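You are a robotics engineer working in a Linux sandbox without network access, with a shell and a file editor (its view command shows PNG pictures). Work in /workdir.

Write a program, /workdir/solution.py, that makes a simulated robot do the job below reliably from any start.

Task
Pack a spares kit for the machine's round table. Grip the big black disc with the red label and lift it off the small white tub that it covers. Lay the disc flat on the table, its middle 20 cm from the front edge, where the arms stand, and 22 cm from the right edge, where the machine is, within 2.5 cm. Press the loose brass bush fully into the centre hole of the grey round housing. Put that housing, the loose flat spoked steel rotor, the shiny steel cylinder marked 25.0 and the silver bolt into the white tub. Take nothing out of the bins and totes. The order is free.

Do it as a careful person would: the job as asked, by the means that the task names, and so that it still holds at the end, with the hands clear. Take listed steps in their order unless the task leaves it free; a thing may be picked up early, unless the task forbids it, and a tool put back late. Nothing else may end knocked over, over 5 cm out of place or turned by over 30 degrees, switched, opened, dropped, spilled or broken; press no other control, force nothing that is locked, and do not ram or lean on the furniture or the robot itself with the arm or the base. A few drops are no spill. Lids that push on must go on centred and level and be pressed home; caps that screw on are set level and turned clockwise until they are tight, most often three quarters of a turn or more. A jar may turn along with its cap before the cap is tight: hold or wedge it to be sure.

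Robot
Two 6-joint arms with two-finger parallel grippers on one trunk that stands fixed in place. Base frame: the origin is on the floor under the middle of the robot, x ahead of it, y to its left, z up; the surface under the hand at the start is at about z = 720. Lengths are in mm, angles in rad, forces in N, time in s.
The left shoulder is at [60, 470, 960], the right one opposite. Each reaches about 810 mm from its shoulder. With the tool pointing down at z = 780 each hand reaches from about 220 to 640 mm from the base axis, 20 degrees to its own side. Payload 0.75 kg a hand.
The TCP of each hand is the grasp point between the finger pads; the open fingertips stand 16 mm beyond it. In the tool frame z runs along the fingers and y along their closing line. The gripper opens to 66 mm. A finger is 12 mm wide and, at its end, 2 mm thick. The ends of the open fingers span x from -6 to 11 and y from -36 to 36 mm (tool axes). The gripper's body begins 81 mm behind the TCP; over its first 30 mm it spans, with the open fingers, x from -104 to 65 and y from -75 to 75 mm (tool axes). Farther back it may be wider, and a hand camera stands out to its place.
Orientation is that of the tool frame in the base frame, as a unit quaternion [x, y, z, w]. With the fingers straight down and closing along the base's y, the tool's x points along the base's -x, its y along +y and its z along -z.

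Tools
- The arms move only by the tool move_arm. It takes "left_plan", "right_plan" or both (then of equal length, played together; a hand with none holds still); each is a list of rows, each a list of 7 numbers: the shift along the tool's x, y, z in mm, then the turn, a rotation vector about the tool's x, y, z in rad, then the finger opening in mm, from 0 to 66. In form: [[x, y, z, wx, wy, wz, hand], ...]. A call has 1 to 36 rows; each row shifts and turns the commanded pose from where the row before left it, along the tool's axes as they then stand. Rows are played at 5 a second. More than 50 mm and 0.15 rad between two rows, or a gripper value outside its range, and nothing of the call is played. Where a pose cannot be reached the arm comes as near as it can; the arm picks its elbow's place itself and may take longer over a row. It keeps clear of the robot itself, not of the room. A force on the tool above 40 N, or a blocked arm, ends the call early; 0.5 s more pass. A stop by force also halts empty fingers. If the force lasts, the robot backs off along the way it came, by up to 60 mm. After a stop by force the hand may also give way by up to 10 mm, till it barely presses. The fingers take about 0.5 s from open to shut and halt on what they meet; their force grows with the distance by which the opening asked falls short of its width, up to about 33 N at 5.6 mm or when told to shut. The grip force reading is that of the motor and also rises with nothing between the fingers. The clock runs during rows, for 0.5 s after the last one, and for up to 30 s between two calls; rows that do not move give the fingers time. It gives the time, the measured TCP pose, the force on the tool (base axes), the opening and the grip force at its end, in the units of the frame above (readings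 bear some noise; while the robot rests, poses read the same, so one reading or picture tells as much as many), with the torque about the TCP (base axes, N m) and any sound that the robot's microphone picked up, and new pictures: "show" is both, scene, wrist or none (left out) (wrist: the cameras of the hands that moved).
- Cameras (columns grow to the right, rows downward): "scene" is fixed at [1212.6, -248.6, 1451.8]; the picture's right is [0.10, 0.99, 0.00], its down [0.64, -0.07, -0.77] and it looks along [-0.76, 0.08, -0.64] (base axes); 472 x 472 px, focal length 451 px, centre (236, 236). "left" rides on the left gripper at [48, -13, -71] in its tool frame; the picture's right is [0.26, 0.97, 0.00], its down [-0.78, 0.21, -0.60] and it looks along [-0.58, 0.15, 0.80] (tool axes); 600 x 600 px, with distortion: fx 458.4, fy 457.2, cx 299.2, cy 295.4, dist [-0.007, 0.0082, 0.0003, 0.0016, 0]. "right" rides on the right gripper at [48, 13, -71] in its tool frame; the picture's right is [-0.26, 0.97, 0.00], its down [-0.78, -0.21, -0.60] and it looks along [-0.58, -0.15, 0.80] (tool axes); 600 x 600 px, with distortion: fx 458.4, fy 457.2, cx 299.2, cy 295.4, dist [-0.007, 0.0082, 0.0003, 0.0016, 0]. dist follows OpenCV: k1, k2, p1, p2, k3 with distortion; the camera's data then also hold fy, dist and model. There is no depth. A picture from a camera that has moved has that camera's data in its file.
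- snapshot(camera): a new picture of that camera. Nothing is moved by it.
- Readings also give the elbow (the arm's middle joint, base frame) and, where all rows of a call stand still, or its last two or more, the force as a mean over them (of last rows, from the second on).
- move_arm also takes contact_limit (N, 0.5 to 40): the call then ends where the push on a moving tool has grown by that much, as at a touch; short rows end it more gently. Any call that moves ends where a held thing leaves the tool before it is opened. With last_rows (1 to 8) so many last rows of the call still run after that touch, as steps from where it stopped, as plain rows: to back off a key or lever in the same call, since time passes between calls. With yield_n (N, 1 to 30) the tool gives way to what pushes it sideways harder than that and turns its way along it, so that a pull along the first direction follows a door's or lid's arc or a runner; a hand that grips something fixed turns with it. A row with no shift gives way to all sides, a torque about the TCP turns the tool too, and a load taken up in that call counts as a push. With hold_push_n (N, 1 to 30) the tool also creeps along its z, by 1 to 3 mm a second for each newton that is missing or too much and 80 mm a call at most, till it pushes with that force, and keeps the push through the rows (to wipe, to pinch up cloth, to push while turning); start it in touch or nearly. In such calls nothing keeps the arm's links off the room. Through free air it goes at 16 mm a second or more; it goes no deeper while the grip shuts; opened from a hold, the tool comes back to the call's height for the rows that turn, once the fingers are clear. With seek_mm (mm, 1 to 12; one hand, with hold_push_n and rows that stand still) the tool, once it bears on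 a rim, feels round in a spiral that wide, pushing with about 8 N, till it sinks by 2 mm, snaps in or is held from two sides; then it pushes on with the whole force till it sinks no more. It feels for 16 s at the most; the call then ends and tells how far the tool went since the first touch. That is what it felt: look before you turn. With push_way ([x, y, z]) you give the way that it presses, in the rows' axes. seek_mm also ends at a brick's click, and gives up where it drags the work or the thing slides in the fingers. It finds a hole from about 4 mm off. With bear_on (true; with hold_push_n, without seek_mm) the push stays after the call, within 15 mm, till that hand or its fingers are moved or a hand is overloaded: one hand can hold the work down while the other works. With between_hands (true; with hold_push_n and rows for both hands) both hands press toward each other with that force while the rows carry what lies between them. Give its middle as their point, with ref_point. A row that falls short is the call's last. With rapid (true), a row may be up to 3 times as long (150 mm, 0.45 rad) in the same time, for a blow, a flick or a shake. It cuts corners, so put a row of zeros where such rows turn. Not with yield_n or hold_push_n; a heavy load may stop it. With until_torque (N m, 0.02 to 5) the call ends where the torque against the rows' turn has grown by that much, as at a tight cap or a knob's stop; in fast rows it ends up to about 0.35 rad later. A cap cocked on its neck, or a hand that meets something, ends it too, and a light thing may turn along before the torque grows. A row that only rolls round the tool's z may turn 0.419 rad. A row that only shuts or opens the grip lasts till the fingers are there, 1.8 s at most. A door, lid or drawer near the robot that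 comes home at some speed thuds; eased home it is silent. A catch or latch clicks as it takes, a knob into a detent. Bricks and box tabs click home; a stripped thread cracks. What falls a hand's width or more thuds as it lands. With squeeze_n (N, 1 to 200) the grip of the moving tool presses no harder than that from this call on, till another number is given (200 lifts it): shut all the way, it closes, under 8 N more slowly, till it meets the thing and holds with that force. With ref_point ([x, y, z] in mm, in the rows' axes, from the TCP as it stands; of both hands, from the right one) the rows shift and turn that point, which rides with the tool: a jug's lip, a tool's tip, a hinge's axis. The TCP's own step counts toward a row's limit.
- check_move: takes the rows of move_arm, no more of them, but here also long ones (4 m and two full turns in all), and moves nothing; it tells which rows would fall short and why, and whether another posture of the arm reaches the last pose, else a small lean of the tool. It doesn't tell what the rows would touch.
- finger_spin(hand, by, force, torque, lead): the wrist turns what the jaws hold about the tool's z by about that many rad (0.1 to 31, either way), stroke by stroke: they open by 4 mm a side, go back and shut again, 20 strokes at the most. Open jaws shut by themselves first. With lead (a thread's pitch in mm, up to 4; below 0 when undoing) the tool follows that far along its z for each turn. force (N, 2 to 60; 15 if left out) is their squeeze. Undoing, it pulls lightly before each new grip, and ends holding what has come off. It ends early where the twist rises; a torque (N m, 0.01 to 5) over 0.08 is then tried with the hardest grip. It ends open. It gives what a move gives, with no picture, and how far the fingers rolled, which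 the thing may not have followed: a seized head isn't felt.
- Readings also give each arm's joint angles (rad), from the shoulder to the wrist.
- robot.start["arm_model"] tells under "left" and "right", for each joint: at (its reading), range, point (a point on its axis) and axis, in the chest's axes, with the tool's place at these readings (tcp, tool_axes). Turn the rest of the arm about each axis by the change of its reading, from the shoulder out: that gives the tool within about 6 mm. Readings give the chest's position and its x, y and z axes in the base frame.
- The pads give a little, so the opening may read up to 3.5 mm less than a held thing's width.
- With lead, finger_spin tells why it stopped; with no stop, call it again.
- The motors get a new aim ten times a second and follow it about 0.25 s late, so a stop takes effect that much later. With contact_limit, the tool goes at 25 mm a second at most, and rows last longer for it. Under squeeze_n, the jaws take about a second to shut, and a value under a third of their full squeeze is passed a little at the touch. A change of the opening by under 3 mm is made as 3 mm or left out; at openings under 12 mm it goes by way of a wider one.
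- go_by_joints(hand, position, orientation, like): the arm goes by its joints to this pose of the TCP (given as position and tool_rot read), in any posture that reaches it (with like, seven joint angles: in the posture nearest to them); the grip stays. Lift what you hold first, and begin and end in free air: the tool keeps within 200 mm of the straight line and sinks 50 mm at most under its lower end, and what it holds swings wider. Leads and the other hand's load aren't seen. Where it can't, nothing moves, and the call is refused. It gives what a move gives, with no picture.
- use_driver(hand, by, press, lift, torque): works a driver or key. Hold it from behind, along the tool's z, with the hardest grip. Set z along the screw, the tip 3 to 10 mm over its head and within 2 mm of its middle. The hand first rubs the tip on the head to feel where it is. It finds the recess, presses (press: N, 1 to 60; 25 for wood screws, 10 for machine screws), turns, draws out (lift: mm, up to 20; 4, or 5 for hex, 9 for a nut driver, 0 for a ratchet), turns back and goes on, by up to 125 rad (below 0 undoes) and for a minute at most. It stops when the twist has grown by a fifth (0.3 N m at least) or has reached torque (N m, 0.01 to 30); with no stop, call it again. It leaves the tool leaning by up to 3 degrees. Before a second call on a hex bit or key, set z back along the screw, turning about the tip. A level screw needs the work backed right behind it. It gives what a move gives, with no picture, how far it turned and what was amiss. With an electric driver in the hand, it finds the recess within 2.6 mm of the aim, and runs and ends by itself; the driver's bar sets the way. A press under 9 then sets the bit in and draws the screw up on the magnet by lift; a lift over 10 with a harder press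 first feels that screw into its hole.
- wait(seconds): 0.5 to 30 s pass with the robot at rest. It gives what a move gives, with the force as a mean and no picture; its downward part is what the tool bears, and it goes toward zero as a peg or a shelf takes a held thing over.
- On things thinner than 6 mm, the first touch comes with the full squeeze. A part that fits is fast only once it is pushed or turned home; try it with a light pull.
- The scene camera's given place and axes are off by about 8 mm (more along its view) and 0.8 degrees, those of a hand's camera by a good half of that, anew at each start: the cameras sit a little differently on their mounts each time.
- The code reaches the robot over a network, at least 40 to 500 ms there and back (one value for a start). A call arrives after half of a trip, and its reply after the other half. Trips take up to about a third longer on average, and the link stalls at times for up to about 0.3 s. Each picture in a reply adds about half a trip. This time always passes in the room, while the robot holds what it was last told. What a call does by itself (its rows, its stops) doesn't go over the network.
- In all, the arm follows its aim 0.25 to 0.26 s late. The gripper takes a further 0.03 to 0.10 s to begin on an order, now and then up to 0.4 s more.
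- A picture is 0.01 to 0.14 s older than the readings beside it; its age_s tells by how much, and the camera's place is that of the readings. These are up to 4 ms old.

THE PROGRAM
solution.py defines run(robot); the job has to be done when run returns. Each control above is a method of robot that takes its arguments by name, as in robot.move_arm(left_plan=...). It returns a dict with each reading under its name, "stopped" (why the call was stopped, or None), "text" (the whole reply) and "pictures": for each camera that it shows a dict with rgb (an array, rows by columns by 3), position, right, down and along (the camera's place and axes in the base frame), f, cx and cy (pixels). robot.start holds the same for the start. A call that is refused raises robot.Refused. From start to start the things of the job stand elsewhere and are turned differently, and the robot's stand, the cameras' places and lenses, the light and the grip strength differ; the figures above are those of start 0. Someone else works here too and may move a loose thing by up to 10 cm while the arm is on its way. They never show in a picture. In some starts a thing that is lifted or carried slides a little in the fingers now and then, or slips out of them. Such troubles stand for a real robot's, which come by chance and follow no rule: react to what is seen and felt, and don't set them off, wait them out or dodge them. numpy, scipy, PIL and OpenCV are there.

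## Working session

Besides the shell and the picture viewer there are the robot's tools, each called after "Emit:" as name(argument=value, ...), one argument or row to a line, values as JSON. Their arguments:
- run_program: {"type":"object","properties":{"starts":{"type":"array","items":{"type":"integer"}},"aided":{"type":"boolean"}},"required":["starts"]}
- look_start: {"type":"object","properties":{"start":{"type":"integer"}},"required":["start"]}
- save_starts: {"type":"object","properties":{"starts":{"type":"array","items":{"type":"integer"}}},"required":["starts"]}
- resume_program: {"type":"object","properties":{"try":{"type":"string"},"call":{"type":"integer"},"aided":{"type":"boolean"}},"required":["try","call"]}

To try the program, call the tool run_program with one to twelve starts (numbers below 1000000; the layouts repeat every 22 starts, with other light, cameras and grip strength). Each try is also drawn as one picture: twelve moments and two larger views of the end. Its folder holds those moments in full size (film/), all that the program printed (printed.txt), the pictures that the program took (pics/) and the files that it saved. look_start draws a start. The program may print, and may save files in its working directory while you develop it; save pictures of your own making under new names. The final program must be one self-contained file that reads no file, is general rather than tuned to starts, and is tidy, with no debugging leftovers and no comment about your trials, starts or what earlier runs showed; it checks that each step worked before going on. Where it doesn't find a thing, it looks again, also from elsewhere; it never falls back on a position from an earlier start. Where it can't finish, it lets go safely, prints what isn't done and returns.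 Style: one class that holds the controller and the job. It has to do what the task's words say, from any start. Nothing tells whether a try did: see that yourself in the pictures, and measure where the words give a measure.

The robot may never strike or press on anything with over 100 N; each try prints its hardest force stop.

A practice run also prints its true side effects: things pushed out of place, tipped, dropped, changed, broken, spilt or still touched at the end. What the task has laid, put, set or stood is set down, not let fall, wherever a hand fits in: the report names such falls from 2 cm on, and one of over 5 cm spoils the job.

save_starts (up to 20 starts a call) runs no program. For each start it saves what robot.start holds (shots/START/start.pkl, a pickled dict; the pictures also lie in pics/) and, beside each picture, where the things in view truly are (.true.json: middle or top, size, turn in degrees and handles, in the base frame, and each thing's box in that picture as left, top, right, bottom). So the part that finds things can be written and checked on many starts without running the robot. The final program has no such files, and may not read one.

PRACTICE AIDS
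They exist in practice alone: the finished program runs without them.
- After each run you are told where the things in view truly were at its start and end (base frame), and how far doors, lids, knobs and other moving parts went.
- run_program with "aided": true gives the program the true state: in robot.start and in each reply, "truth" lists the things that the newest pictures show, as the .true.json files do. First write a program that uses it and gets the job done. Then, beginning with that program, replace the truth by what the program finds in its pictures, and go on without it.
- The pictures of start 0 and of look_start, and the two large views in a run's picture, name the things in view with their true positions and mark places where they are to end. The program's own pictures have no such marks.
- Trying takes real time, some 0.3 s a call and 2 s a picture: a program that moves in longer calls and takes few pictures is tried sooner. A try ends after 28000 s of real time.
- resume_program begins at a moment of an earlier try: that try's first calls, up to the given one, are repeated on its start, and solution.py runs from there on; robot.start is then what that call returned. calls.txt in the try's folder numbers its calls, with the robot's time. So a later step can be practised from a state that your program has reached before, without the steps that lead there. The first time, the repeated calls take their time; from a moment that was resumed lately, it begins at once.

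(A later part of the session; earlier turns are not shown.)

```bash
cd /workdir; cat src/f_seeing.py src/g_planning.py
```

```text
    # ------------------------------------------------------------ seeing

    def take_view(self, arm):
        view = make_view(self.robot.snapshot(camera=arm.hand)["pictures"][arm.hand])
        view.arm, view.q, view.sightings = arm, arm.q, {}
        view.gap, view.load = arm.gap, [arm.held.corners] if arm.held and arm.held.kind != "bush" else []
        self.shots.append(Record(arm=arm, q=arm.q, sightings=view.sightings))
        self.place_view(view)
        return view

    def place_view(self, view):
        """Gives a view the place of its camera, as well as that is known by now."""
        view.p, view.rot = view.arm.camera_p, view.arm.camera_rot
        fingers = [np.vstack([finger_corners(view.gap, side, back) for back in (0, 62)]) for side in (-1, 1)]
        view.free = unhidden(view, fingers + view.load)
        view.p, view.rot = camera_pose(view.arm, view.q)

    def view_from(self, arm, eye, yaw, lean):
        rot = tool_down(*np.radians([yaw, lean]))
        self.set_opening(arm, OPEN)
        self.travel(arm, eye - rot @ arm.camera_p, rot)
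        return self.take_view(arm)

    def look_at(self, arms, point, distance, aside=0.0):
        """A view of a point between the open fingers, from as steeply above as an arm reaches."""
        options = []
        for arm in arms:
            for lean in np.arange(-0.45, 0.5, 0.1):
                rot = tool_down(bearing(point - arm.shoulder) + aside, lean)
                p = point - rot @ (arm.camera_p + distance * arm.camera_rot @ [0, 0.33 if arm.held else -0.15, 1])
                options.append(Record(arm=arm, p=p, rot=rot, cost=2 * lean + 0.5 * arm.parked))
        pose = self.easiest(options, OPEN, self.obstacles(), 20.0)
        if pose is None:
            return None
        self.set_opening(pose.arm, OPEN)
        self.travel(pose.arm, pose.p, pose.rot)
        return self.take_view(pose.arm)

    def find_mount(self, arm, views):
        """Corrects a camera's place on its hand, from the fingers against the brightest backgrounds."""
        view = Record(**vars(views[0]))
        view.p, view.rot = arm.camera_p, arm.camera_rot
        view.grey = np.max([np.minimum(v.grey, 1.0) for v in views], axis=0)
        view.smooth = np.max([np.minimum(v.smooth, 1.0) for v in views], axis=0)
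        mount = fit_mount(view, views[0].gap)
        self.log('mount', arm.hand, mount)
        if mount.merit < 0.5:
            raise Setback(f"the {arm.hand} fingers don't show clearly")
        arm.camera_p = arm.camera_p + mount.shift

    def note(self, view, seen, level, stray):
        """Records a sighting of a thing whose foot is at level. Over stray from its mark, it gets a new one."""
        known, top = self.things.get(seen.kind), SHAPES[seen.kind].top
        if seen.cov is not None:
            sight = seen.base + top * UP - view.p
            along = 0.7 / (SHAPES[seen.kind].radius * seen.scale) + seen.doubt
            seen.cov = seen.cov + np.outer(sight, sight) * along ** 2 + np.eye(3) * (0.1 + 0.3 / seen.scale) ** 2
            seen.base = seen.base + seen.cov[2] / (seen.cov[2, 2] + 1.0) * (level - seen.base[2])
        moved = known is None or known.mark is None or span(known.mark.xy, seen.base) > stray
        seen.mark, seen.level = Record(xy=seen.base[:2].copy(), anchor=None) if moved else known.mark, level
        if seen.cov is not None:
            view.sightings[seen.kind] = Record(sight=sight @ view.rot, cov=view.rot.T @ seen.cov @ view.rot,
                                               mark=seen.mark, height=level + top)
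        if seen.kind == "tub":
            shoulder = min((arm.shoulder for arm in self.arms.values()), key=lambda at: span(at, seen.base))
            axis = known.yaw if self.packed else bearing(seen.base - shoulder)
            seen.yaw = axis + wrap(seen.yaw - axis, np.pi / 2)
        self.things[seen.kind] = seen

    def calibrate(self, rough=False):
        """Finds the arms' errors with which all sightings of each thing agree, on the table top."""
        shots = [shot for shot in self.shots if shot.sightings]
        marks = list({id(s.mark): s.mark for shot in shots for s in shot.sightings.values()}.values())
        column = {id(mark): 24 + 2 * k for k, mark in enumerate(marks)}
        spreads = [1e3 if mark.anchor is None else 2.0 for mark in marks]
        weights = np.r_[ERROR_SPREAD, ERROR_SPREAD, np.repeat(spreads, 2)] ** -2.0
        for patience in (100, 30, 10, 5, 3, 2.5) if rough else (4, 3, 2.5):
            errors = np.concatenate([self.arms[hand].errors for hand in HANDS]
                                    + [m.xy - (m.xy if m.anchor is None else m.anchor) for m in marks])
            normal, pull = np.diag(weights), -weights * errors
            for shot in shots:
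                count, first = len(shot.sightings), 12 * HANDS.index(shot.arm.hand)
                jac, miss, cov = np.zeros((3 * count, len(errors))), np.zeros(3 * count), np.zeros((3 * count,) * 2)
                for k, s in enumerate(shot.sightings.values()):
                    rows, at = slice(3 * k, 3 * k + 3), column[id(s.mark)]
                    sight, jac[rows, first:first + 12], jac[rows, at:at + 2] = sight_of(
                        shot.arm, shot.q, np.r_[s.mark.xy, s.height])
                    miss[rows] = s.sight - sight
                    noise = JOINT_NOISE * jac[rows, first:first + 6]
                    own = s.cov + noise @ noise.T
                    excess = miss[rows] @ np.linalg.solve(own, miss[rows]) / patience ** 2
                    cov[rows, rows] = s.cov + max(excess - 1, 0) * own
                noise = JOINT_NOISE * jac[:, first:first + 6]
                weighted = np.linalg.solve(cov + noise @ noise.T, jac).T
                normal, pull = normal + weighted @ jac, pull + weighted @ miss
            change = np.linalg.solve(normal, pull)
            for k, hand in enumerate(HANDS):
                self.arms[hand].errors += change[12 * k:12 * k + 12]
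            for mark in marks:
                mark.xy += change[column[id(mark)]:][:2]
        self.take_readings(self.reply)

    def take_bearings(self, view, but):
        """Improves the arms' errors by the known things that a view shows."""
        for kind, thing in list(self.things.items()):
            if kind not in ("bolt", but) and thing.mark and not self.holder(kind):
                seen = detect(view, kind, np.r_[thing.base[:2], thing.level], STRAY)
                if seen:
                    self.note(view, seen, thing.level, STRAY)
        self.calibrate()
        self.place_view(view)

    def spot(self, kind, view, reach, middle=None):
        """Whether a view shows a thing within reach of its last place; the sighting is recorded."""
        if view is None:
            return False
        if middle is None:
            middle = np.r_[self.things[kind].base[:2], self.things[kind].level]
        seen = self.search(kind, view, middle, reach)
        self.log_seen(kind, seen, view)
        if seen is not None:
            self.accept(view, seen, middle[2])
        return seen is not None

    def confirm(self, kind, view):
        """Whether as much of a thing's outline as shows is about at its place, which is set right by it."""
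        thing = self.things[kind]
        seen = trace(view, kind, thing.base, thing.yaw, 14.0)
        self.log_seen(kind, seen, view)
        if seen is not None:
            self.accept(view, seen, thing.level)
        return seen is not None

    def accept(self, view, seen, level):
        """Records a sighting, improves the arms' errors by it, and places it anew by them."""
        eye, eye_rot, first = view.p, view.rot, Record(**vars(seen))
        self.note(view, first, level, STRAY)
        self.take_bearings(view, seen.kind)
        seen.base = view.p + view.rot @ ((seen.base - eye) @ eye_rot)
        if seen.cov is None:
            seen.base = seen.base + (view.p - seen.base) * (level - seen.base[2]) / (view.p - seen.base)[2]
        self.note(view, seen, level, STRAY)
        self.log('      ->', seen.base)

    def search(self, kind, view, middle, reach):
        """The best match for a thing on the open table, or None."""
        if kind == "bolt":
            others = [corners_of(thing) for other, thing in self.things.items() if other != kind
                      and (thing.base - view.p) @ view.rot[:, 2] > 50 and not self.holder(other)]
            seen = find_bolt(Record(**{**vars(view), "free": view.free * unhidden(view, others)}), middle, reach,
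                             lambda points: self.inside(points) > 6)
        else:
            seen = detect(view, kind, middle, reach)
        if seen and beside(seen.base[None], self.fixtures).min() > 5 and (
                self.front is None or self.inside(seen.base) > 0):
            return seen
        return None

    def inside(self, points):
        """How far points lie within the table's front and right edges."""
        return np.minimum(*[(edge.point - points) @ edge.normal for edge in (self.front, self.right)])

    def find(self, kind, level=TABLE):
        """Looks for a thing round its last place, then all over the table, and returns the view of it."""
        arms = [arm for arm in self.arms.values() if arm.held] or list(self.arms.values())
        if kind in self.things:
            top = self.things[kind].base + SHAPES[kind].top * UP
            for distance, aside in ((280, 0.0), (330, 0.7), (330, -0.7)):
                view = self.look_at(arms, top, distance, aside)
                if self.spot(kind, view, 130.0):
                    return view
            level = self.things[kind].level
        for arm in arms:
            for pose in SURVEY[arm.hand][:4]:
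                view = self.view_from(arm, *pose)
                if self.spot(kind, view, 400.0, np.array([450, 0, level])):
                    return view
        raise Setback(f"the {kind} is nowhere to be seen")

    def gather(self, kind, views, rough):
        """Records the sightings of a thing at the place on which most of these views agree."""
        level, stray = TABLE + COVER_HEIGHT * (kind == "disc"), 90.0 if rough else 30.0
        middle, reach = (self.things[kind].mark.xy, 30) if not rough and kind in self.things else ((450, 0), 400)
        found = [(view, seen) for view in views if (seen := detect(view, kind, np.r_[middle, level], reach, rough))]
        groups = [[(view, other) for view, other in found if span(other.base, seen.base) < 90] for _, seen in found]
        for view, seen in max(groups, key=lambda group: sum(seen.fit for _, seen in group), default=[]):
            self.note(view, seen, level, stray)

    def survey(self):
        """Measures the arms' errors and maps the table."""
        views = []
        for arm in self.arms.values():
            self.regain_command(arm)
        for hand, poses in SURVEY.items():
            own = [self.view_from(self.arms[hand], *pose) for pose in poses]
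            self.find_mount(self.arms[hand], own)
            views += own
        for rough in (True, False):
            for view in views:
                self.place_view(view)
                view.sightings.clear()
            for kind in ("disc", "housing", "bush", "cylinder", "rotor"):
                self.gather(kind, views, rough)
            if len(self.things) < 3:
                raise Setback("too few things are in sight")
            self.calibrate(rough)
        for thing in self.things.values():
            thing.base, thing.mark.anchor = np.r_[thing.mark.xy, thing.level], thing.mark.xy.copy()
        for view in views:
            self.place_view(view)
        self.map_table(views)
        bolts = list(filter(None, (self.search("bolt", view, at_height((450, 0), 0), 400) for view in views)))
        if bolts:
            self.note(None, max(bolts, key=lambda seen: seen.fit), TABLE, 0.0)
        self.log_things()

    def map_table(self, views):
        """Finds the table's edges, the row of bins behind the things, and what else lies about."""
        if "disc" not in self.things:
            self.find("disc", TABLE + COVER_HEIGHT)
        disc = self.things["disc"].base
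        front = self.find_edge(views[4], FRONT_VIEWS, at_height((disc[0], -200), 0), np.pi, 200)
        self.right = self.find_edge(views[0], RIGHT_VIEWS, at_height((front.point[0] + 150, -250), 0), -np.pi / 2, 130)
        self.front = front
        normals = np.array([front.normal[:2], self.right.normal[:2]])
        self.goal = at_height(np.linalg.solve(normals, [front.point @ front.normal - FROM_FRONT,
                                                        self.right.point @ self.right.normal - FROM_RIGHT]), 0)
        points, brightest, usual = table_levels(views)
        flat = points.reshape(-1, 3)
        bare = (self.inside(flat) > 15) & (np.linalg.norm(flat[:, :2] - disc[:2], axis=1) > 175)
        bare &= beside(flat, np.vstack([columns_of(t) for t in self.things.values()])).min(1) > 12
        bare = bare.reshape(usual.shape)

        def patches(mask):
            return cv2.morphologyEx((mask & bare).astype(np.uint8), cv2.MORPH_OPEN, np.ones((5, 5))) > 0

        bins = patches(brightest < 0.5) & (points[..., 0] > disc[0]) & (np.abs(points[..., 1] - disc[1]) < 450)
        back = points[bins][:, 0].min(initial=950.0)
        self.fixtures = np.array([PLATFORM, [back + FAR, 0, FAR, BIN_HEIGHT]])
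        clutter = patches(usual < 0.74) & (points[..., 0] < back)
        rims = points[clutter & (cv2.erode(clutter.astype(np.uint8), np.ones((3, 3))) == 0)]
        self.clutter = np.c_[rims[:, :2], np.tile([2.0, CLUTTER_HEIGHT], (len(rims), 1))]
        self.log('edges', self.front, self.right, 'goal', self.goal, 'back', back, 'clutter', len(rims))

    def find_edge(self, view, poses, inside, outward, width):
        edge = table_edge(view, inside, outward, width)
        for pose in poses:
            edge = edge or table_edge(self.view_from(self.arms["right"], *pose), inside, outward, width)
        if edge is None:
            raise Setback("an edge of the table is nowhere to be seen")
        return edge

    # ------------------------------------------------------------ planning

    def obstacles(self, *but):
        """All that is in the way, but for these things and what is in a hand."""
        but += tuple(arm.held.kind for arm in self.arms.values() if arm.held)
        return np.vstack([self.fixtures] + [columns_of(t) for kind, t in self.things.items() if kind not in but])

    def easiest(self, options, gap, columns, margin=1.5):
        """The best of these poses by reach and by room round the hand, or None if none will do."""
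        hand, best = hand_points(gap), None
        for option in options:
            option.cost += strain(option.arm, option.p - 200 * option.rot[:, 2])
        for option in sorted(options, key=lambda o: o.cost):
            if option.cost >= (best.cost if best else np.inf):
                break
            points = hand @ option.rot.T + option.p
            room = clearance(points, columns)
            near = self.clutter[beside(option.p[None], self.clutter)[0] < 70]
            option.cost += (max(14 - min(room, max(clearance(points, near), 0)), 0) / 5) ** 2
            if room > margin and (best is None or option.cost < best.cost) and self.reaches(option):
                best = option
        return best

    def reaches(self, option):
        arm, yaw = option.arm, tool_yaw(option.rot)
        ahead = bearing(option.p - arm.shoulder)
        guess = np.array([ahead, 0.5, 1.3, 0.0, 1.3, ahead - yaw])
        q = true_joints(arm, option.p, option.rot, guess)
        return abs(yaw) < 2.9 and q is not None and q[4] > 0.3

    def stance(self, arm, thing, lean, gap, columns=None, rots=None):
        """The best pose in which an arm has a thing between its fingers, leaning by so much."""
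        ahead = bearing(thing.base - arm.shoulder)
        if rots is None and thing.kind == "bolt":
            rots = [tool_down(thing.yaw + flip, lean, roll) for flip in (0, np.pi) for roll in (0, -0.12, 0.12, -0.24, 0.24)]
        elif rots is None:
            rots = [tool_down(ahead + aside, lean) for aside in TURNS]
        options = [Record(arm=arm, p=grip_place(thing, rot), rot=rot, lean=lean,
                          cost=(wrap(tool_yaw(rot) - ahead) / 1.5) ** 2 + (rot[2, 1] / 0.15) ** 2) for rot in rots]
        return self.easiest(options, gap, self.obstacles(thing.kind) if columns is None else columns)

    def plan_grip(self, kind, onward):
        """The best grip on a thing from which onward(arm, lean) has a pose as well, or None."""
        best = None
        for arm in self.arms.values():
            for lean in LEANS:
                grip = self.stance(arm, self.things[kind], lean, GRIPS[kind].opening)
                if grip and (best is None or grip.cost + (lean / 0.26) ** 2 < best.cost):
                    grip.draw = self.plan_draw(grip, kind)
                    after = grip.draw and onward(arm, lean)
                    if after:
                        grip.cost += (lean / 0.26) ** 2 + grip.draw.cost + after.cost
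                        best = grip if best is None or grip.cost < best.cost else best
        return best

    def plan_draw(self, grip, kind):
        """The best way to slide a gripped thing toward the arm until it is light enough to lift, or None."""
        thing, best = self.things[kind], None
        covers, inward = thing.level > TABLE, bearing(grip.arm.shoulder - thing.base)
        others = {other: columns_of(t) for other, t in self.things.items()
                  if other != kind and not (covers and other == "tub")}

        def touches(path, columns):
            room = beside(path, columns).min(1)
            return room.min() < min(SHAPES[kind].radius + 6, room[0] - 2)

        for aside in np.arange(-6, 7) * 0.15:
            shifts = np.arange(0, 180, 10.0)[:, None] * heading(inward + aside)
            heavy = sum(burden(grip.arm, kind, grip.p + shift, grip.rot) > 1 for shift in shifts)
            path = thing.base + shifts[:heavy + 1]
            blockers = [other for other, columns in others.items() if touches(path, columns)]
            draw = Record(path=path, blockers=blockers, cost=heavy / 4 + 3 * len(blockers) + aside ** 2 * bool(heavy))
            if heavy == 0:
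                return draw
            if (heavy < len(shifts) and not touches(path, np.vstack([self.fixtures, self.clutter]))
                    and (span(path[-1], self.goal) > 170 if covers else not blockers)
                    and (best is None or draw.cost < best.cost)):
                best = draw
        return best

    def free_places(self, kind, room):
        """Places on the table with so much room round them, and how crowded each is."""
        places = np.stack([*np.mgrid[270:720:15.0, -420:420:15.0].reshape(2, -1), np.full(30 * 56, TABLE)], -1)
        taken = np.vstack([self.obstacles(kind), self.clutter, self.lane, [*self.goal[:2], SHAPES["disc"].radius, 0]])
        spare = np.minimum(beside(places, taken).min(1), self.inside(places)) - room
        return places[spare > 0], (np.maximum(30 - spare[spare > 0], 0) / 20) ** 2

    def plan_stopover(self, arm, lean, kind, takers):
        """The best pose to set a thing down where one of the takers reaches it: upright, or else leaning."""
        thing = self.things[kind]
        places, crowding = self.free_places(kind, SHAPES[kind].radius + 10)

        def strains(arm, lean):
            ahead = (places - arm.shoulder) * [1, 1, 0]
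            ahead /= np.linalg.norm(ahead, axis=1, keepdims=True)
            return strain(arm, places + 30 * UP + 200 * (np.cos(lean) * UP - np.sin(lean) * ahead))

        own = crowding + strains(arm, lean) + np.linalg.norm(places - thing.base, axis=1) / 150
        for leans, extra in ((LEANS[:3], 0), (LEANS[4:7], 20)):
            costs = own + extra + np.min([strains(taker, leans[1]) for taker in takers], 0)
            for k in np.argsort(costs)[:10]:
                there = set_at(thing, places[k])
                pose = np.isfinite(costs[k]) and self.stance(arm, there, lean, GRIPS[kind].opening)
                if pose and burden(arm, kind, pose.p, pose.rot) < 1 and any(
                        self.stance(taker, there, slant, GRIPS[kind].opening) for taker in takers for slant in leans):
                    pose.cost, pose.base = pose.cost + costs[k], places[k]
                    return pose
        return None

    def plan_packing(self, arm, lean, kind, tub):
        """The best pose to set a thing at its place in a tub that stands so."""
        if abs(lean) > (2 * TUB_LEAN if kind == "bolt" else TUB_LEAN):
            return None
        side = np.sign(wrap(bearing(tub.base - arm.shoulder) - tub.yaw))
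        path = tub.base + np.array(LAYOUT[kind]) * [1, side, 1] @ turn(tub.yaw * UP).T
        lean, roll = np.clip(lean, -TUB_LEAN, TUB_LEAN), BOLT_ROLL * side * (kind == "bolt")
        pose = self.stance(arm, Record(kind=kind, base=path[-1], yaw=tub.yaw), lean, GRIPS[kind].width + 6,
                           self.obstacles("tub", kind),
                           [tool_down(tub.yaw, lean, roll), tool_down(tub.yaw + np.pi, lean, -roll)])
        if pose is None or burden(arm, kind, pose.p, pose.rot) > 1.02:
            return None
        pose.path = path
        return pose

    def plan_insertion(self, arm, lean):
        """The best pose in which the bush is seated in the housing."""
        if not 0 <= lean <= PRESS_LEAN:
            return None
        seated = set_at(self.things["bush"], self.things["housing"].base + SEAT * UP)
        return self.stance(arm, seated, lean, GRIPS["bush"].opening, self.obstacles("bush", "housing"))

    def packers(self, tub):
        """The arms that can fill a tub that stands so."""
        return [arm for arm in self.arms.values()
                if all(self.plan_packing(arm, LEANS[2], kind, tub) for kind in LAYOUT if kind not in self.packed)]

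    def plan_pinch(self, tub, there):
        """The best poses in which a hand pinches one wall of the tub, where it is and at another place."""
        best, columns = None, self.obstacles("tub")
        for arm, quarter, side, lean in product(self.arms.values(), np.arange(4) * np.pi / 2, (-1, 1), LEANS[:7]):
            poses = [self.stance(arm, set_at(t, t.base + TUB_WALL * heading(t.yaw + quarter + side * np.pi / 2)), lean,
                                 GRIPS["tub"].opening, columns, [tool_down(t.yaw + quarter, lean)]) for t in (tub, there)]
            if all(poses):
                poses[0].cost += poses[1].cost + (lean / 0.4) ** 2
                if best is None or poses[0].cost < best[0].cost:
                    best = poses
        return best
```

```bash
cd /workdir; cat src/a_geometry.py src/d_room.py src/c_classify.py
```

```text
"""Packs a spares kit: uncovers the tub, presses the bush into the housing and fills the tub.

The arms are soft and their readings are off by degrees, so everything is measured with the
hand cameras. The fingers' outline tells where a camera sits on its hand, the round parts on
the table tell the errors of the joints, and each grip is aimed anew from close by.
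Lengths are in mm and angles in rad, in the base frame.
"""
from contextlib import suppress
from itertools import product
from types import SimpleNamespace as Record

import cv2
import numpy as np
from scipy.spatial.transform import Rotation

HANDS = ("left", "right")
JOINTS = [0, 1, 3, 4, 5, 6]
UP = np.array([0.0, 0.0, 1.0])
TABLE = 720.0
OPEN = 66.0
SEAT = 16.0  # how high the foot of the bush is over the table when it is pressed home

# A finger in the tool frame: the middle of its end, half its width and its thickness there,
# and by how much its near, far, inner and outer sides flare per mm behind the end.
TIP = np.array([3.3, 0.0, 17.0])
TIP_HALF, TIP_THICK = 5.0, 1.55
FLARE_NEAR, FLARE_FAR, FLARE_IN, FLARE_OUT = 0.206, 0.349, 0.093, 0.424


# ---------------------------------------------------------------- geometry

def turn(vector):
    return cv2.Rodrigues(np.asarray(vector, float))[0]


def turn_vector(matrix):
    return Rotation.from_matrix(matrix).as_rotvec()


def nearest_rotation(axes):
    return Rotation.from_matrix(np.array(axes).T).as_matrix()


def skew(v):
    return np.array([[0, -v[2], v[1]], [v[2], 0, -v[0]], [-v[1], v[0], 0]])


def heading(angle):
    """Level unit vector(s) at this angle from the x axis."""
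    return np.stack([np.cos(angle), np.sin(angle), np.zeros_like(angle)], -1)


def bearing(vector):
    return float(np.arctan2(vector[1], vector[0]))


def wrap(angle, period=2 * np.pi):
    return (angle + period / 2) % period - period / 2


def span(a, b):
    """Level distance between two points."""
    return float(np.hypot(a[0] - b[0], a[1] - b[1]))


def at_height(point, height):
    return np.array([point[0], point[1], TABLE + height])


def tool_down(yaw, lean=0.0, roll=0.0):
    """Fingers down and the camera facing yaw, the tips swung ahead by lean and to the left by roll."""
    return turn(yaw * UP) @ turn([roll, 0, 0]) @ turn([0, -lean, 0]) @ np.diag([-1.0, 1.0, -1.0])


def tool_yaw(rot):
    return bearing(np.cross(rot[:, 1], UP))


def forward(arm, q):
    """Position and axes of the tool at these joint angles, and the Jacobian."""
    rot, shift, axes, points = np.eye(3), np.zeros(3), [], []
    for axis, point, angle in zip(arm.axes, arm.points, q - arm.q_model):
        axes.append(rot @ axis)
        points.append(rot @ point + shift)
        step = turn(axis * angle)
        shift, rot = shift + rot @ (point - step @ point), rot @ step
    p = rot @ arm.p_model + shift
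    axes = np.array(axes)
    return p, rot @ arm.rot_model, np.vstack([np.cross(axes, p - np.array(points)).T, axes.T])


def inverse(arm, p, rot, q):
    """Joint angles near q that give this tool pose, or None."""
    weight = np.array([1, 1, 1, 200, 200, 200.0])
    for _ in range(40):
        p_now, rot_now, jac = forward(arm, q)
        error = np.r_[p - p_now, turn_vector(rot @ rot_now.T)] * weight
        if np.abs(error).max() < 0.01:
            return q
        jac = jac * weight[:, None]
        step = jac.T @ np.linalg.solve(jac @ jac.T + 4 * np.eye(6), error)
        q = q + step * min(1.0, 0.3 / np.abs(step).max())
    return None


def true_pose(arm, q):
    """Where the tool truly is when the joints read q, and the Jacobian."""
    p, rot, jac = forward(arm, q + arm.errors[:6])
    return p + arm.errors[6:9], rot, jac


def true_joints(arm, p, rot, q):
    """The joint readings near q at which the tool truly has this pose, or None."""
    q = inverse(arm, p - arm.errors[6:9], rot, q + arm.errors[:6])
    if q is not None:
        q = q - arm.errors[:6]
        if np.all((q > arm.limits[0] + 0.05) & (q < arm.limits[1] - 0.05)) and q[2] > 0.55:
            return q
    return None


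def camera_pose(arm, q):
    """A hand camera's true place and axes. Its tilt is about the fingertips, which fix its place."""
    p, rot, _ = true_pose(arm, q)
    tilt = turn(arm.errors[9:])
    return p + rot @ (TIP + tilt @ (arm.camera_p - TIP)), rot @ tilt @ arm.camera_rot


def sight_of(arm, q, point):
    """A point in a camera's frame, and how that changes with the arm's errors and the point's x and y."""
    p, rot, jac = true_pose(arm, q)
    eye, eye_rot = camera_pose(arm, q)
    motion = np.c_[jac[:3] - skew(point - p) @ jac[3:], np.eye(3), -skew(point - p - rot @ TIP) @ rot]
    return (point - eye) @ eye_rot, -eye_rot.T @ motion, eye_rot[:2].T


def read_pose(reply, hand):
    return np.array(reply[hand + "_position"]), Rotation.from_quat(reply[hand + "_tool_rot"]).as_matrix()


def project(view, points):
    c = (points - view.p) @ view.rot
    depth = np.maximum(c[..., 2], 1.0)
    x, y = c[..., 0] / depth, c[..., 1] / depth
    k1, k2, p1, p2 = view.dist[:4]
    r2 = np.minimum(x * x + y * y, 2.0)
    k = 1 + k1 * r2 + k2 * r2 * r2
    return np.stack([x * k + 2 * p1 * x * y + p2 * (r2 + 2 * x * x),
                     y * k + p1 * (r2 + 2 * y * y) + 2 * p2 * x * y], -1) * view.f + view.centre


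def sample(image, uv):
    """Bilinear values of an image at points, zero outside it."""
    flat = uv.reshape(-1, 2).astype(np.float32)
    grid = np.resize(flat, (len(flat) // 512 + 1, 512, 2))
    values = cv2.remap(image, grid[..., 0], grid[..., 1], cv2.INTER_LINEAR)
    return values.reshape(-1, *image.shape[2:])[:len(flat)].reshape(uv.shape[:-1] + image.shape[2:])




# ---------------------------------------------------------------- the table

def median_shown(values, shown, axis):
    return np.ma.median(np.ma.masked_array(values, ~shown), axis)


def table_edge(view, inside, outward, width):
    """The edge that is met going outward from a place on the table: a point and a normal, or None.

    Shade before an edge goes on darkening up to it, so the edge is where the darkening ends.
    """
    steps = np.arange(0, 600, 2.0)
    points = (inside + steps[:, None, None] * heading(outward)
              + np.arange(-width, width, 4.0)[:, None] * heading(outward + np.pi / 2))
    uv = project(view, points)
    level, shown = sample(view.smooth, uv).mean(2), sample(view.free, uv) > 0.9
    drop, shown = level[:-3] - level[3:], shown[:-3] & shown[3:]
    shown &= shown.sum(1, keepdims=True) >= 15
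    darkening, change = (median_shown(d, shown, 1).filled(0) for d in (drop, np.abs(drop)))
    first = int(np.argmax(change > 0.07))
    if first < 8 or median_shown(level[first - 8:first], shown[first - 8:first], None) < 0.75:
        return None
    end = first + int(np.argmax(darkening[first:] < 0.008))
    distance = steps[end - 7 + change[end - 7:end + 4].argmax()] + 3

    def line(x, _):
        middle, along = inside + x[0] * heading(x[1]), width * heading(x[1] + np.pi / 2)
        return segment(middle - along, middle + along, 80)

    x, _, in_view, fit = fit_edges(view, line, np.array([distance, outward]), [0.1, 0.002], np.diag([1e-4, 100]),
                                   (6, 4, 2), lambda uv, n: sample(view.free, uv) > 0.9)
    if in_view * width < 30 or fit < 0.4:
        return None
    return Record(point=inside + x[0] * heading(x[1]), normal=heading(x[1]))


def table_levels(views):
    """Places on the table, and the brightest and the usual level that the views show at each."""
    points = np.stack([*np.mgrid[200:950:5.0, -500:600:5.0], np.full((150, 220), TABLE)], -1)
    levels, shown = [], []
    for view in views:
        sight, uv = points - view.p, project(view, points)
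        levels.append(sample(view.grey, uv))
        shown.append((sample(view.free, uv) > 0.9) & (sight @ view.rot[:, 2] > 50)
                     & (-sight[..., 2] > 0.45 * np.linalg.norm(sight, axis=2)))
    levels, shown = np.array(levels), np.array(shown)
    return points, np.ma.masked_array(levels, ~shown).max(0).filled(1), median_shown(levels, shown, 0).filled(1)


# ---------------------------------------------------------------- room to move

# The gripper's body in the tool frame: its rail, the box on its far side, its camera and the wrist.
BODY = np.array([[x, y, z] for xs, ys, zs in (
    ((-32, 0, 32), range(-75, 76, 25), (-81,)), ((-104, -80, -55), (-25, 0, 25), (-81, -135)),
    ((40, 65), (-30, 0, 30), (-60,)), ((-45, 45), (-45, 45), (-150, -200))) for x in xs for y in ys for z in zs])
# What is in the way is given as upright columns: rows of x, y, radius and height above the table.
FAR = 1e5
PLATFORM = [188 - FAR, 0, FAR, 165]
BIN_HEIGHT, CLUTTER_HEIGHT = 195.0, 20.0


def hand_points(gap):
    return np.vstack([BODY] + [finger_corners(gap, side, back)
                               for side in (-1, 1) for back in (0, 7, 15, 25, 40, 60, 80)])


def columns_of(thing):
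    if thing.kind == "tub":
        parts = [(x, y, 15, 60) for x in np.linspace(-45, 45, 5) for y in np.linspace(-45, 45, 5)]
    elif thing.kind == "bolt":
        parts = [(-24, 0, 10, 18)] + [(x, 0, 6, 13) for x in range(-16, 25, 8)]
    elif thing.kind == "disc":
        parts = [(0, 0, 90, 46), (0, 0, 12, 56)]
    elif thing.kind in ("housing", "bushed housing"):
        parts = [(0, 0, 24, 30)]
    else:
        parts = [(0, 0, SHAPES[thing.kind].radius, SHAPES[thing.kind].top + 1)]
    parts = np.array(parts, float)
    return np.c_[parts[:, :2] @ turn(thing.yaw * UP)[:2, :2].T + thing.base[:2], parts[:, 2],
                 parts[:, 3] + thing.level - TABLE]


def corners_of(thing):
    """Points round a thing, at its foot and at its top."""
    ring = heading(np.linspace(0, 2 * np.pi, 16, endpoint=False))
    return np.vstack([np.array([x, y, z]) + radius * ring for x, y, radius, height in columns_of(thing)
                      for z in (thing.level, TABLE + height)])


def beside(points, columns):
    """Level distance from each point to each column."""
    return np.linalg.norm(points[:, None, :2] - columns[:, :2], axis=2) - columns[:, 2]


def clearance(points, columns):
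    aside, above = beside(points, columns), points[:, 2:] - TABLE - columns[:, 3]
    return np.where((aside > 0) & (above > 0), np.hypot(aside, above), np.maximum(aside, above)).min(initial=FAR)


def between(p_from, rot_from, p, rot, share):
    """The pose at a share of the way between two, turning about the upright without passing behind."""
    spin = (tool_yaw(rot) - tool_yaw(rot_from)) * UP
    swing = turn_vector(rot_from.T @ turn(-spin) @ rot)
    return p_from + share * (p - p_from), turn(share * spin) @ rot_from @ turn(share * swing)


def strain(arm, wrist):
    """How hard it is for the arm to have its wrist at these points: near full stretch it sticks."""
    stretch = np.linalg.norm(wrist - arm.shoulder, axis=-1)
    cost = (np.maximum(stretch - 520, 0) / 25) ** 2 + (np.maximum(260 - stretch, 0) / 30) ** 2
    return np.where(stretch < 572, cost, np.inf)


def burden(arm, kind, p, rot):
    """The share of its strength that an arm's shoulder needs to lift a thing at this pose."""
    own = 10.5 * span(p - 200 * rot[:, 2], arm.shoulder) + 8 * span(p, arm.shoulder)
    return (own + 1.55 * GRIPS[kind].weight * span(p, arm.shoulder)) / arm.strength
def looks_right(view, seen):
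    """Whether a fitted outline has the colours of the thing that was looked for."""
    shape = SHAPES[seen.kind]
    if seen.in_view < 0.6 or seen.fit < 0.55:
        return False

    def rings(*radii, height=shape.top):
        return ring_colours(view, seen.base, height, radii)

    def level(colours):
        return np.median(colours.mean(1))

    if seen.kind == "tub":
        return True
    if not np.percentile(rings(shape.radius + 16, shape.radius + 22, height=0).mean(1), 65) > 0.55:
        return False
    if seen.kind == "disc":
        return level(rings(30, 50, 75)) < 0.5 and np.mean(redness(rings(66, 74, 82)) > 0.2) > 0.01
    if seen.kind in ("bush", "bushed housing"):
        height = SHAPES["bush"].top + SEAT * (seen.kind != "bush")
        face, hole = rings(6, 8, height=height), rings(0.5, 1.5, 2.5, height=height)
        glares = level(face) > 1.0 and np.median(yellowness(hole)) > 0.03
        return (glares or np.median(yellowness(face)) > 0.05) and level(hole) < 0.75 * level(face)
    hub = np.median(blueness(rings(6, 7.5, height=12 if seen.kind == "rotor" else shape.top)))
    if seen.kind == "rotor":
        return hub > 0.035 > np.median(blueness(rings(16, 24)))
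    if seen.kind == "housing":
        return (0.3 < level(rings(14, 16, 18, 22)) < 0.88 and np.percentile(blueness(rings(8, 10, 12)), 85) < 0.035
                and level(rings(1, 2.5)) < 0.55 * level(rings(8, 10)))
    label = rings(*range(2, 14)).mean(1)
    return (seen.fit > 0.68 and level(rings(1, 3, 5)) > 0.5 and abs(hub) < 0.025
            and 0.12 < np.percentile(label, 3) < 0.8 * np.percentile(label, 80))


def bolt_zones(along, across):
    """The shank, the head's wings, the table at both sides and beyond both ends, from above."""
    x, y = along, np.abs(across)
    wide = np.where(x < -16, 9, 5)
    return ((np.abs(x) < 28) & (y < 4.5), (np.abs(x + 25.5) < 3.5) & (y > 5) & (y < 9),
            (np.abs(x) < 33) & (y > wide + 5) & (y < wide + 11), (np.abs(np.abs(x) - 39) < 4) & (y < 9))


def find_bolt(view, middle, reach, on_table, least=0.7):
    """The bolt shows as a patch of fine detail of its shape, with some shade, on the smooth table."""
    step = 1.5 if reach > 100 else 1.0
    plan = plan_view(view, middle, reach + 45, SHAPES["bolt"].top, step)
    grey = plan.image.mean(2)
    detail = np.abs(grey - cv2.GaussianBlur(grey, (0, 0), 2.0 / step))
    busy = np.clip(cv2.GaussianBlur(detail, (0, 0), 1.0 / step) / 0.012 - 0.4, 0, 1)
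    free = cv2.erode((plan.free * on_table(plan.points)).astype(np.float32), np.ones((5, 5)))
    busy = busy * free + 0.25 * (1 - free)
    dx, dy = np.mgrid[-45:45.1:step, -45:45.1:step]
    yaws = np.arange(0, 2 * np.pi, np.pi / 18)

    def zones(yaw, shift=(0, 0)):
        c, s = np.cos(yaw), np.sin(yaw)
        x, y = dx - shift[0], dy - shift[1]
        return bolt_zones(c * x + s * y, c * y - s * x)

    def kernel(*place):
        return sum(w * z / z.sum() for w, z in zip((0.75, 0.25, -0.8, -0.6), zones(*place))).astype(np.float32)

    scores = np.array([cv2.filter2D(busy, -1, kernel(yaw)) for yaw in yaws])
    best = scores.max(0) * (np.linalg.norm(plan.points[..., :2] - middle[:2], axis=2) <= reach) * (grey > 0.5)
    row, col = np.unravel_index(best.argmax(), best.shape)
    if best[row, col] < least:
        return None
    patch, levels = (cv2.getRectSubPix(image, dx.shape, (float(col), float(row))) for image in (busy, grey))
    yaw = yaws[scores[:, row, col].argmax()]
    shank, wings, flanks, _ = zones(yaw)
    if np.percentile(levels[shank | wings], 10) > 0.92 * np.percentile(levels[flanks], 75):
        return None
    tries = [(yaw + d, shift) for d in np.linspace(-0.12, 0.12, 7) for shift in np.mgrid[-3:4, -3:4].reshape(2, -1).T]
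    merits = np.array([(patch * kernel(*place)).sum() for place in tries])
    weights = np.exp((merits - merits.max()) / 0.02)
    yaw, shift = (np.average([place[i] for place in tries], 0, weights) for i in (0, 1))
    return Record(kind="bolt", base=np.r_[plan.points[row, col, :2] + shift, middle[2]], yaw=yaw, cov=None,
                  fit=float(merits.max()), in_view=1.0, scale=plan.pixels[row, col] / step)


def detect(view, kind, middle, reach, rough=False):
    """The best match for a round thing or the tub within reach of middle, or None."""
    best = None
    for base, yaw in candidates(view, kind, middle, reach, (0.9, 0.95, 1.0, 1.05, 1.1) if rough else (1.0,)):
        seen = refine(view, kind, base, yaw, 6 if kind == "disc" else 2.5, 20)
        seen.doubt *= 5 if rough else 1
        if looks_right(view, seen) and (best is None or seen.fit > best.fit + 0.02):
            best = seen
    return best


def trace(view, kind, base, yaw, reach):
    """The outline of a thing that is known to be near base, be it in shade or partly hidden; or None."""
    guesses = [(base, yaw)] + [(base + 4.5 * out, yaw) for out in heading(np.arange(6) * np.pi / 3)]
    fits = [refine(view, kind, *guess, 4.0, 2.0) for guess in guesses + candidates(view, kind, base, reach, (1.0,))]
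    fits = [seen for seen in fits if seen.in_view > 0.12 and seen.fit > 0.5 and span(seen.base, base) < reach]
    return max(fits, key=lambda seen: seen.fit * seen.in_view ** 0.5 - span(seen.base, base) / 55, default=None)


def flange_gap(view, base):
    """By how much the bush stands proud of its seat in a housing near base, or None if it isn't in it."""
    bush = trace(view, "bush", base + SEAT * UP, 0.0, 12.0)
    if bush is None:
        return None
    top = bush.base + SHAPES["bush"].top * UP
    hidden = unhidden(view, [top + 10.5 * heading(np.arange(16) * np.pi / 8) - np.array([8 * UP, 0 * UP] * 8)])
    housing = trace(Record(**{**vars(view), "free": view.free * hidden}), "housing", base, 0.0, 12.0)
    if housing is None:
        return None
    sight = top - view.p
    on_axis = bush.base + sight * ((housing.base - top)[:2] @ sight[:2]) / (sight[:2] @ sight[:2])
    return on_axis[2] - housing.base[2] - SEAT if span(on_axis, housing.base) < 2 else None
```

```bash
cd /workdir; cat src/b_vision.py
```

```text
# ---------------------------------------------------------------- outlines

# Round things: the height of the face that is matched, the outer radius, and the circles that
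# show as (radius, height, side); side 1 is the half toward the camera, -1 the other, 0 all.
HOUSING = [(24, 21, -1), (23.2, 21.8, 1), (24, 0.5, 1), (20.5, 22, 0), (12.2, 22, 1)]
SHAPES = {
    "disc": Record(top=46.0, radius=90.0, circles=[(90, 45.5, -1), (90, 45.5, 1), (90, 0, 1)]),
    "housing": Record(top=22.0, radius=24.0, circles=HOUSING + [(6.1, 22, 0)]),
    "bushed housing": Record(top=22.0, radius=24.0, circles=HOUSING + [(10.2, 28.9, 0), (3.8, 29, 0)]),
    "bush": Record(top=13.0, radius=10.5, circles=[(10.2, 12.9, 0), (3.8, 13, 0)]),
    "cylinder": Record(top=25.0, radius=24.0, circles=[(23.9, 24.8, -1), (23.9, 24.8, 1)]),
    "rotor": Record(top=9.5, radius=27.0, circles=[(26.8, 9.2, -1), (21.8, 9.5, 0), (9.6, 12, -1)]),
    "bolt": Record(top=7.0, radius=30.0, circles=None),
    "tub": Record(top=60.0, radius=72.0, circles=None),
}


def segment(start, end, count):
    """Points along a line, and its direction at each."""
    start, end = np.array(start, float), np.array(end, float)
    way = (end - start) / np.linalg.norm(end - start)
    return start + np.linspace(0.08, 0.92, count)[:, None] * (end - start), np.tile(way, (count, 1))


def joined(parts):
    return np.vstack([p for p, _ in parts]), np.vstack([t for _, t in parts])


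def round_outline(circles, eye):
    parts = []
    for radius, height, side in circles:
        out = heading(np.linspace(0, 2 * np.pi, int(24 + 1.5 * radius), endpoint=False))
        points = radius * out + height * UP
        sight = eye - points
        facing = (out * sight).sum(1) / np.linalg.norm(sight, axis=1)
        shown = facing > 0.05 if side > 0 else facing < 0.05 if side < 0 else np.isfinite(facing)
        parts.append((points[shown], np.cross(UP, out[shown])))
    return joined(parts)


def tub_outline():
    parts = []
    for angle in np.arange(4) * np.pi / 2:
        out, along = heading(angle), heading(angle + np.pi / 2)
        for half in (58.7, 52.8):
            middle = half * out + 60 * UP
            parts.append(segment(middle - 48 * along, middle + 48 * along, 16))
    return joined(parts)


def outline(kind, base, yaw, eye):
    """Points and tangents of a thing's edges as seen from eye; base is the middle of its foot."""
    rot = turn(yaw * UP)
    eye = (eye - base) @ rot
    points, tangents = tub_outline() if kind == "tub" else round_outline(SHAPES[kind].circles, eye)
    return points @ rot.T + base, tangents @ rot.T


def finger_corners(gap, side, back):
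    """Corners of a finger's section so far behind its end: near and far inner, far and near outer."""
    near, far = TIP[0] + TIP_HALF + FLARE_NEAR * back, TIP[0] - TIP_HALF - FLARE_FAR * back
    inner, outer = gap / 2 + FLARE_IN * back, gap / 2 + TIP_THICK + FLARE_OUT * back
    return np.array([[x, side * y, TIP[2] - back]
                     for x, y in ((near, inner), (far, inner), (far, outer), (near, outer))])


def finger_outline(gap):
    parts = []
    for side in (-1, 1):
        end, root = finger_corners(gap, side, 0), finger_corners(gap, side, 30)
        for a, b in ((end[0], end[1]), (end[1], root[1]), (root[3], end[3])):
            parts.append(segment(*(a, b)[::-side], 10))
    return joined(parts)


# ---------------------------------------------------------------- edges

def image_normals(view, points, tangents):
    uv = project(view, points)
    along = project(view, points + 0.05 * tangents) - uv
    along /= np.linalg.norm(along, axis=1, keepdims=True) + 1e-9
    return uv, np.c_[along[:, 1], -along[:, 0]]


def find_edges(view, uv, normals, reach):
    """How far along each normal the nearest strong edge lies, and whether there is one."""
    steps = np.arange(-np.ceil(reach) - 3, np.ceil(reach) + 3.1, 0.5)
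    profile = sample(view.smooth, uv[:, None] + steps[None, :, None] * normals[:, None])
    slope = np.linalg.norm(profile[:, 2:] - profile[:, :-2], axis=2)
    steps = steps[1:-1]
    peak = (slope[:, 1:-1] >= slope[:, :-2]) & (slope[:, 1:-1] >= slope[:, 2:])
    off = steps[1:-1] / reach
    merit = np.sqrt(slope[:, 1:-1]) * peak * np.exp(-0.5 * off ** 2) * (np.abs(off) < 1.3)
    row, best = np.arange(len(uv)), merit.argmax(1) + 1
    a, b, c = slope[row, best - 1], slope[row, best], slope[row, best + 1]
    offset = steps[best] + 0.25 * np.clip((a - c) / np.minimum(a - 2 * b + c, -1e-9), -2, 2)
    edge, tangents = uv + offset[:, None] * normals, normals[:, ::-1] * [-1, 1]
    aslant = np.linalg.norm(sample(view.smooth, edge + tangents) - sample(view.smooth, edge - tangents), axis=1) / 2
    beside = np.minimum(slope[row, np.maximum(best - 5, 0)], slope[row, np.minimum(best + 5, len(steps) - 1)])
    return offset, (merit.max(1) > 0) & (b - beside > 1.2 * view.grain) & (aslant < 0.7 * b)


def fit_edges(view, model, x, steps, prior, reaches, usable):
    """Moves the parameters x until the model's outline lies on the picture's edges.

    model(x) gives points and tangents, and prior is the weight that holds x where it began.
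    Returns x, its covariance, and the shares of the outline that are in view and that fit.
    """
    start = x
    for reach in reaches:
        points, tangents = model(x, None)
        uv, normals = image_normals(view, points, tangents)
        offset, found = find_edges(view, uv, normals, reach)
        in_view = usable(uv, normals)
        jac = np.stack([((project(view, model(x + d, x)[0]) - uv) * normals).sum(1) / d.sum()
                        for d in np.diag(steps)], 1)
        change = np.zeros(len(x))
        for scale in (reach, reach / 2, reach / 4, reach / 4):
            miss = offset - jac @ change
            weight = (found & in_view) / (1 + (miss / max(scale, 0.6)) ** 2) ** 2
            normal = jac.T @ (jac * weight[:, None]) + prior
            change = np.linalg.solve(normal, jac.T @ (weight * offset) + prior @ (start - x))
        x = x + change
    fits = found & in_view & (np.abs(offset - jac @ change) < max(1.2, reaches[-1] / 2))
    return x, np.linalg.inv(normal), in_view.mean(), fits.sum() / max(in_view.sum(), 1)


def fit_mount(view, gap):
    """Where a camera sits in the tool frame, by the fingers' outline: a shift, or None.

    The view is given in the tool frame, at the camera's nominal place.
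    """
    points, tangents = finger_outline(gap)
    normals = image_normals(view, points, tangents)[1]
    grid = np.mgrid[-14:14.1:0.8, -14:14.1:0.8, -14:14.1:2].reshape(3, -1).T @ view.rot.T
    uv = project(view, points[::2] - grid[:, None])
    outside, inside = (sample(view.grey, uv + s * normals[::2]) for s in (4, -4))
    shift = grid[np.clip(np.log((outside + 0.05) / (inside + 0.05)), -0.7, 0.7).mean(1).argmax()]
    shift, _, in_view, fit = fit_edges(
        view, lambda x, _: (points - x, tangents), shift, [0.1] * 3, np.eye(3) / 100, (6, 3, 2),
        lambda uv, n: (sample(view.grey, uv + 5 * n) > 0.45) & (sample(view.grey, uv - 5 * n) < 0.45))
    return Record(shift=shift, merit=in_view * fit)


def refine(view, kind, base, yaw, slack, height_slack):
    """Fits a thing's outline to the picture from a guess that may be off by slack."""
    def model(x, seen_as):
        eye = view.p if seen_as is None else x[:3] + turn((x[3] - seen_as[3]) * UP) @ (view.p - seen_as[:3])
        return outline(kind, x[:3], x[3], eye)

    top = base + SHAPES[kind].top * UP
    scale = view.f[0] / max((top - view.p) @ view.rot[:, 2], 40.0)
    last = max(1.5, 0.6 * scale)
    reaches = np.geomspace(max(slack * scale, last), last, 4)
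    prior = np.diag([1e-4, 1e-4, 4 / height_slack ** 2, 1.0 if SHAPES[kind].circles is None else 1e6])
    x, cov, in_view, fit = fit_edges(view, model, np.r_[base, yaw], [0.1, 0.1, 0.1, 0.002], prior,
                                     reaches, lambda uv, n: sample(view.free, uv) > 0.9)
    return Record(kind=kind, base=x[:3], yaw=x[3], cov=cov[:3, :3], in_view=in_view, fit=fit, scale=scale,
                  doubt=0.008)


# ---------------------------------------------------------------- finding things

def make_view(picture):
    """A picture prepared for matching, its colours scaled so that the table is about 1."""
    rgb = picture["rgb"].astype(np.float32)
    few = rgb[::4, ::4].reshape(-1, 3)
    bright = few[few.sum(1) >= np.percentile(few.sum(1), 70)]
    colour = rgb / np.maximum(np.median(bright, axis=0), 30)
    smooth = cv2.GaussianBlur(np.sqrt(colour + 0.05), (0, 0), 0.9)
    grey = cv2.GaussianBlur(colour.mean(2), (0, 0), 0.9)
    slope = np.linalg.norm(smooth[::4, 1::4] - smooth[::4, :-1:4], axis=2)
    return Record(colour=colour, smooth=smooth, grey=grey,
                  grain=max(float(np.median(slope[grey[::4, :-1:4] > 0.6])), 0.002) + 0.001,
                  f=np.array([picture["f"], picture.get("fy", picture["f"])]),
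                  centre=np.array([picture["cx"], picture["cy"]]), dist=picture.get("dist", np.zeros(5)))


def unhidden(view, bodies):
    """1 where none of these convex bodies, each given by its corners, hides the picture."""
    free = np.ones(view.grey.shape, np.uint8)
    for corners in bodies:
        cv2.fillConvexPoly(free, cv2.convexHull(project(view, corners).round().astype(np.int32)), 0)
    return cv2.erode(free, np.ones((9, 9), np.uint8), borderValue=0).astype(np.float32)


def plan_view(view, middle, reach, height, step):
    """The picture laid onto a level plane: rows run along x and columns along y."""
    ticks = np.arange(-reach, reach + step / 2, step)
    points = np.stack(np.broadcast_arrays(middle[0] + ticks[:, None], middle[1] + ticks, middle[2] + height), -1)
    sight = points - view.p
    uv = project(view, points).astype(np.float32)
    scale = view.f[0] / np.linalg.norm(sight, axis=2)
    steep = (-sight[..., 2] * scale / view.f[0] > 0.4) & (sight @ view.rot[:, 2] > 20)
    blur = 0.5 * step * view.f[0] / max(view.p[2] - middle[2] - height, 60)
    smooth = cv2.GaussianBlur(view.smooth, (0, 0), blur) if blur > 0.8 else view.smooth
    return Record(points=points, step=step, pixels=scale * step,
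                  image=cv2.remap(smooth, uv, None, cv2.INTER_LINEAR, borderMode=cv2.BORDER_REPLICATE),
                  free=cv2.remap(view.free, uv, None, cv2.INTER_LINEAR) * steep)


def edge_field(plan, grain):
    """Direction of the edges as cos and sin of twice their angle, and their strength, at most 1."""
    gx, gy = (cv2.Sobel(plan.image, -1, *d) / 8 for d in ((0, 1), (1, 0)))
    strength = (gx * gx + gy * gy).sum(2)
    norm = plan.free / (strength + (3 * grain * np.minimum(plan.pixels, 1.5)) ** 2)
    fields = (gx * gx - gy * gy).sum(2), 2 * (gx * gy).sum(2), strength
    return [(f * norm).astype(np.float32) for f in fields]


def outline_response(fields, points, tangents, step):
    """At each place of a plan view, how well the edges there follow this outline."""
    half = int(np.abs(points[:, :2]).max() / step) + 4
    rows, cols = (points[:, :2] / step + half).round().astype(int).T
    angle = 2 * np.arctan2(tangents[:, 0], -tangents[:, 1])
    response = 0
    for field, value in zip(fields, (np.cos(angle), np.sin(angle))):
        kernel = np.zeros((2 * half + 1,) * 2, np.float32)
        np.add.at(kernel, (rows, cols), value / len(points))
        response = response + cv2.filter2D(field, -1, cv2.GaussianBlur(kernel, (0, 0), 0.7),
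                                           borderType=cv2.BORDER_CONSTANT)
    return response


def candidates(view, kind, middle, reach, sizes):
    """The places within reach of middle where the edges look most like this thing from above."""
    shape = SHAPES[kind]
    step = 3.0 if kind == "disc" else 1.5 if kind == "tub" or reach > 200 and kind != "bush" else 1.0
    plan = plan_view(view, middle, reach + shape.radius, shape.top, step)
    fields = edge_field(plan, view.grain)
    if shape.circles:
        rings = {(r, shape.top, 0) for r, height, _ in shape.circles if abs(height - shape.top) < 3}
        tries = [(s, 0.0, round_outline([(r * s, h, 0) for r, h, _ in rings], 1e4 * UP)) for s in sizes]
    else:
        tries = [(1.0, yaw, outline(kind, np.zeros(3), yaw, 1e4 * UP))
                 for yaw in np.arange(0, np.pi / 2, np.pi / 36)]
    responses = np.array([outline_response(fields, *lines, step) for _, _, lines in tries])
    best = responses.max(0) * (np.linalg.norm(plan.points[..., :2] - middle[:2], axis=2) <= reach)
    found = []
    for _ in range(5):
        row, col = np.unravel_index(best.argmax(), best.shape)
        if best[row, col] < 0.15:
            break
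        yaw = tries[responses[:, row, col].argmax()][1]
        found += [(view.p + (plan.points[row, col] - view.p) / size - shape.top * UP, yaw) for size in sizes]
        cv2.circle(best, (int(col), int(row)), int(0.6 * shape.radius / step), 0, -1)
    return found


def ring_colours(view, base, height, radii):
    """Colours on level rings round a point, where they are in view."""
    points = base + height * UP + np.array(radii)[:, None, None] * heading(np.linspace(0, 2 * np.pi, 36))
    uv = project(view, points.reshape(-1, 3))
    colours = sample(view.colour, uv)[sample(view.free, uv) > 0.9]
    return colours if len(colours) else np.full((1, 3), np.nan)


def yellowness(colours):
    return (np.minimum(colours[..., 0], colours[..., 1]) - colours[..., 2]) / (colours.sum(-1) + 0.1)


def blueness(colours):
    return (colours[..., 2] - colours[..., 1]) / (colours.sum(-1) + 0.1)


def redness(colours):
    return (colours[..., 0] - colours[..., 1:].max(-1)) / (colours.sum(-1) + 0.1)
```

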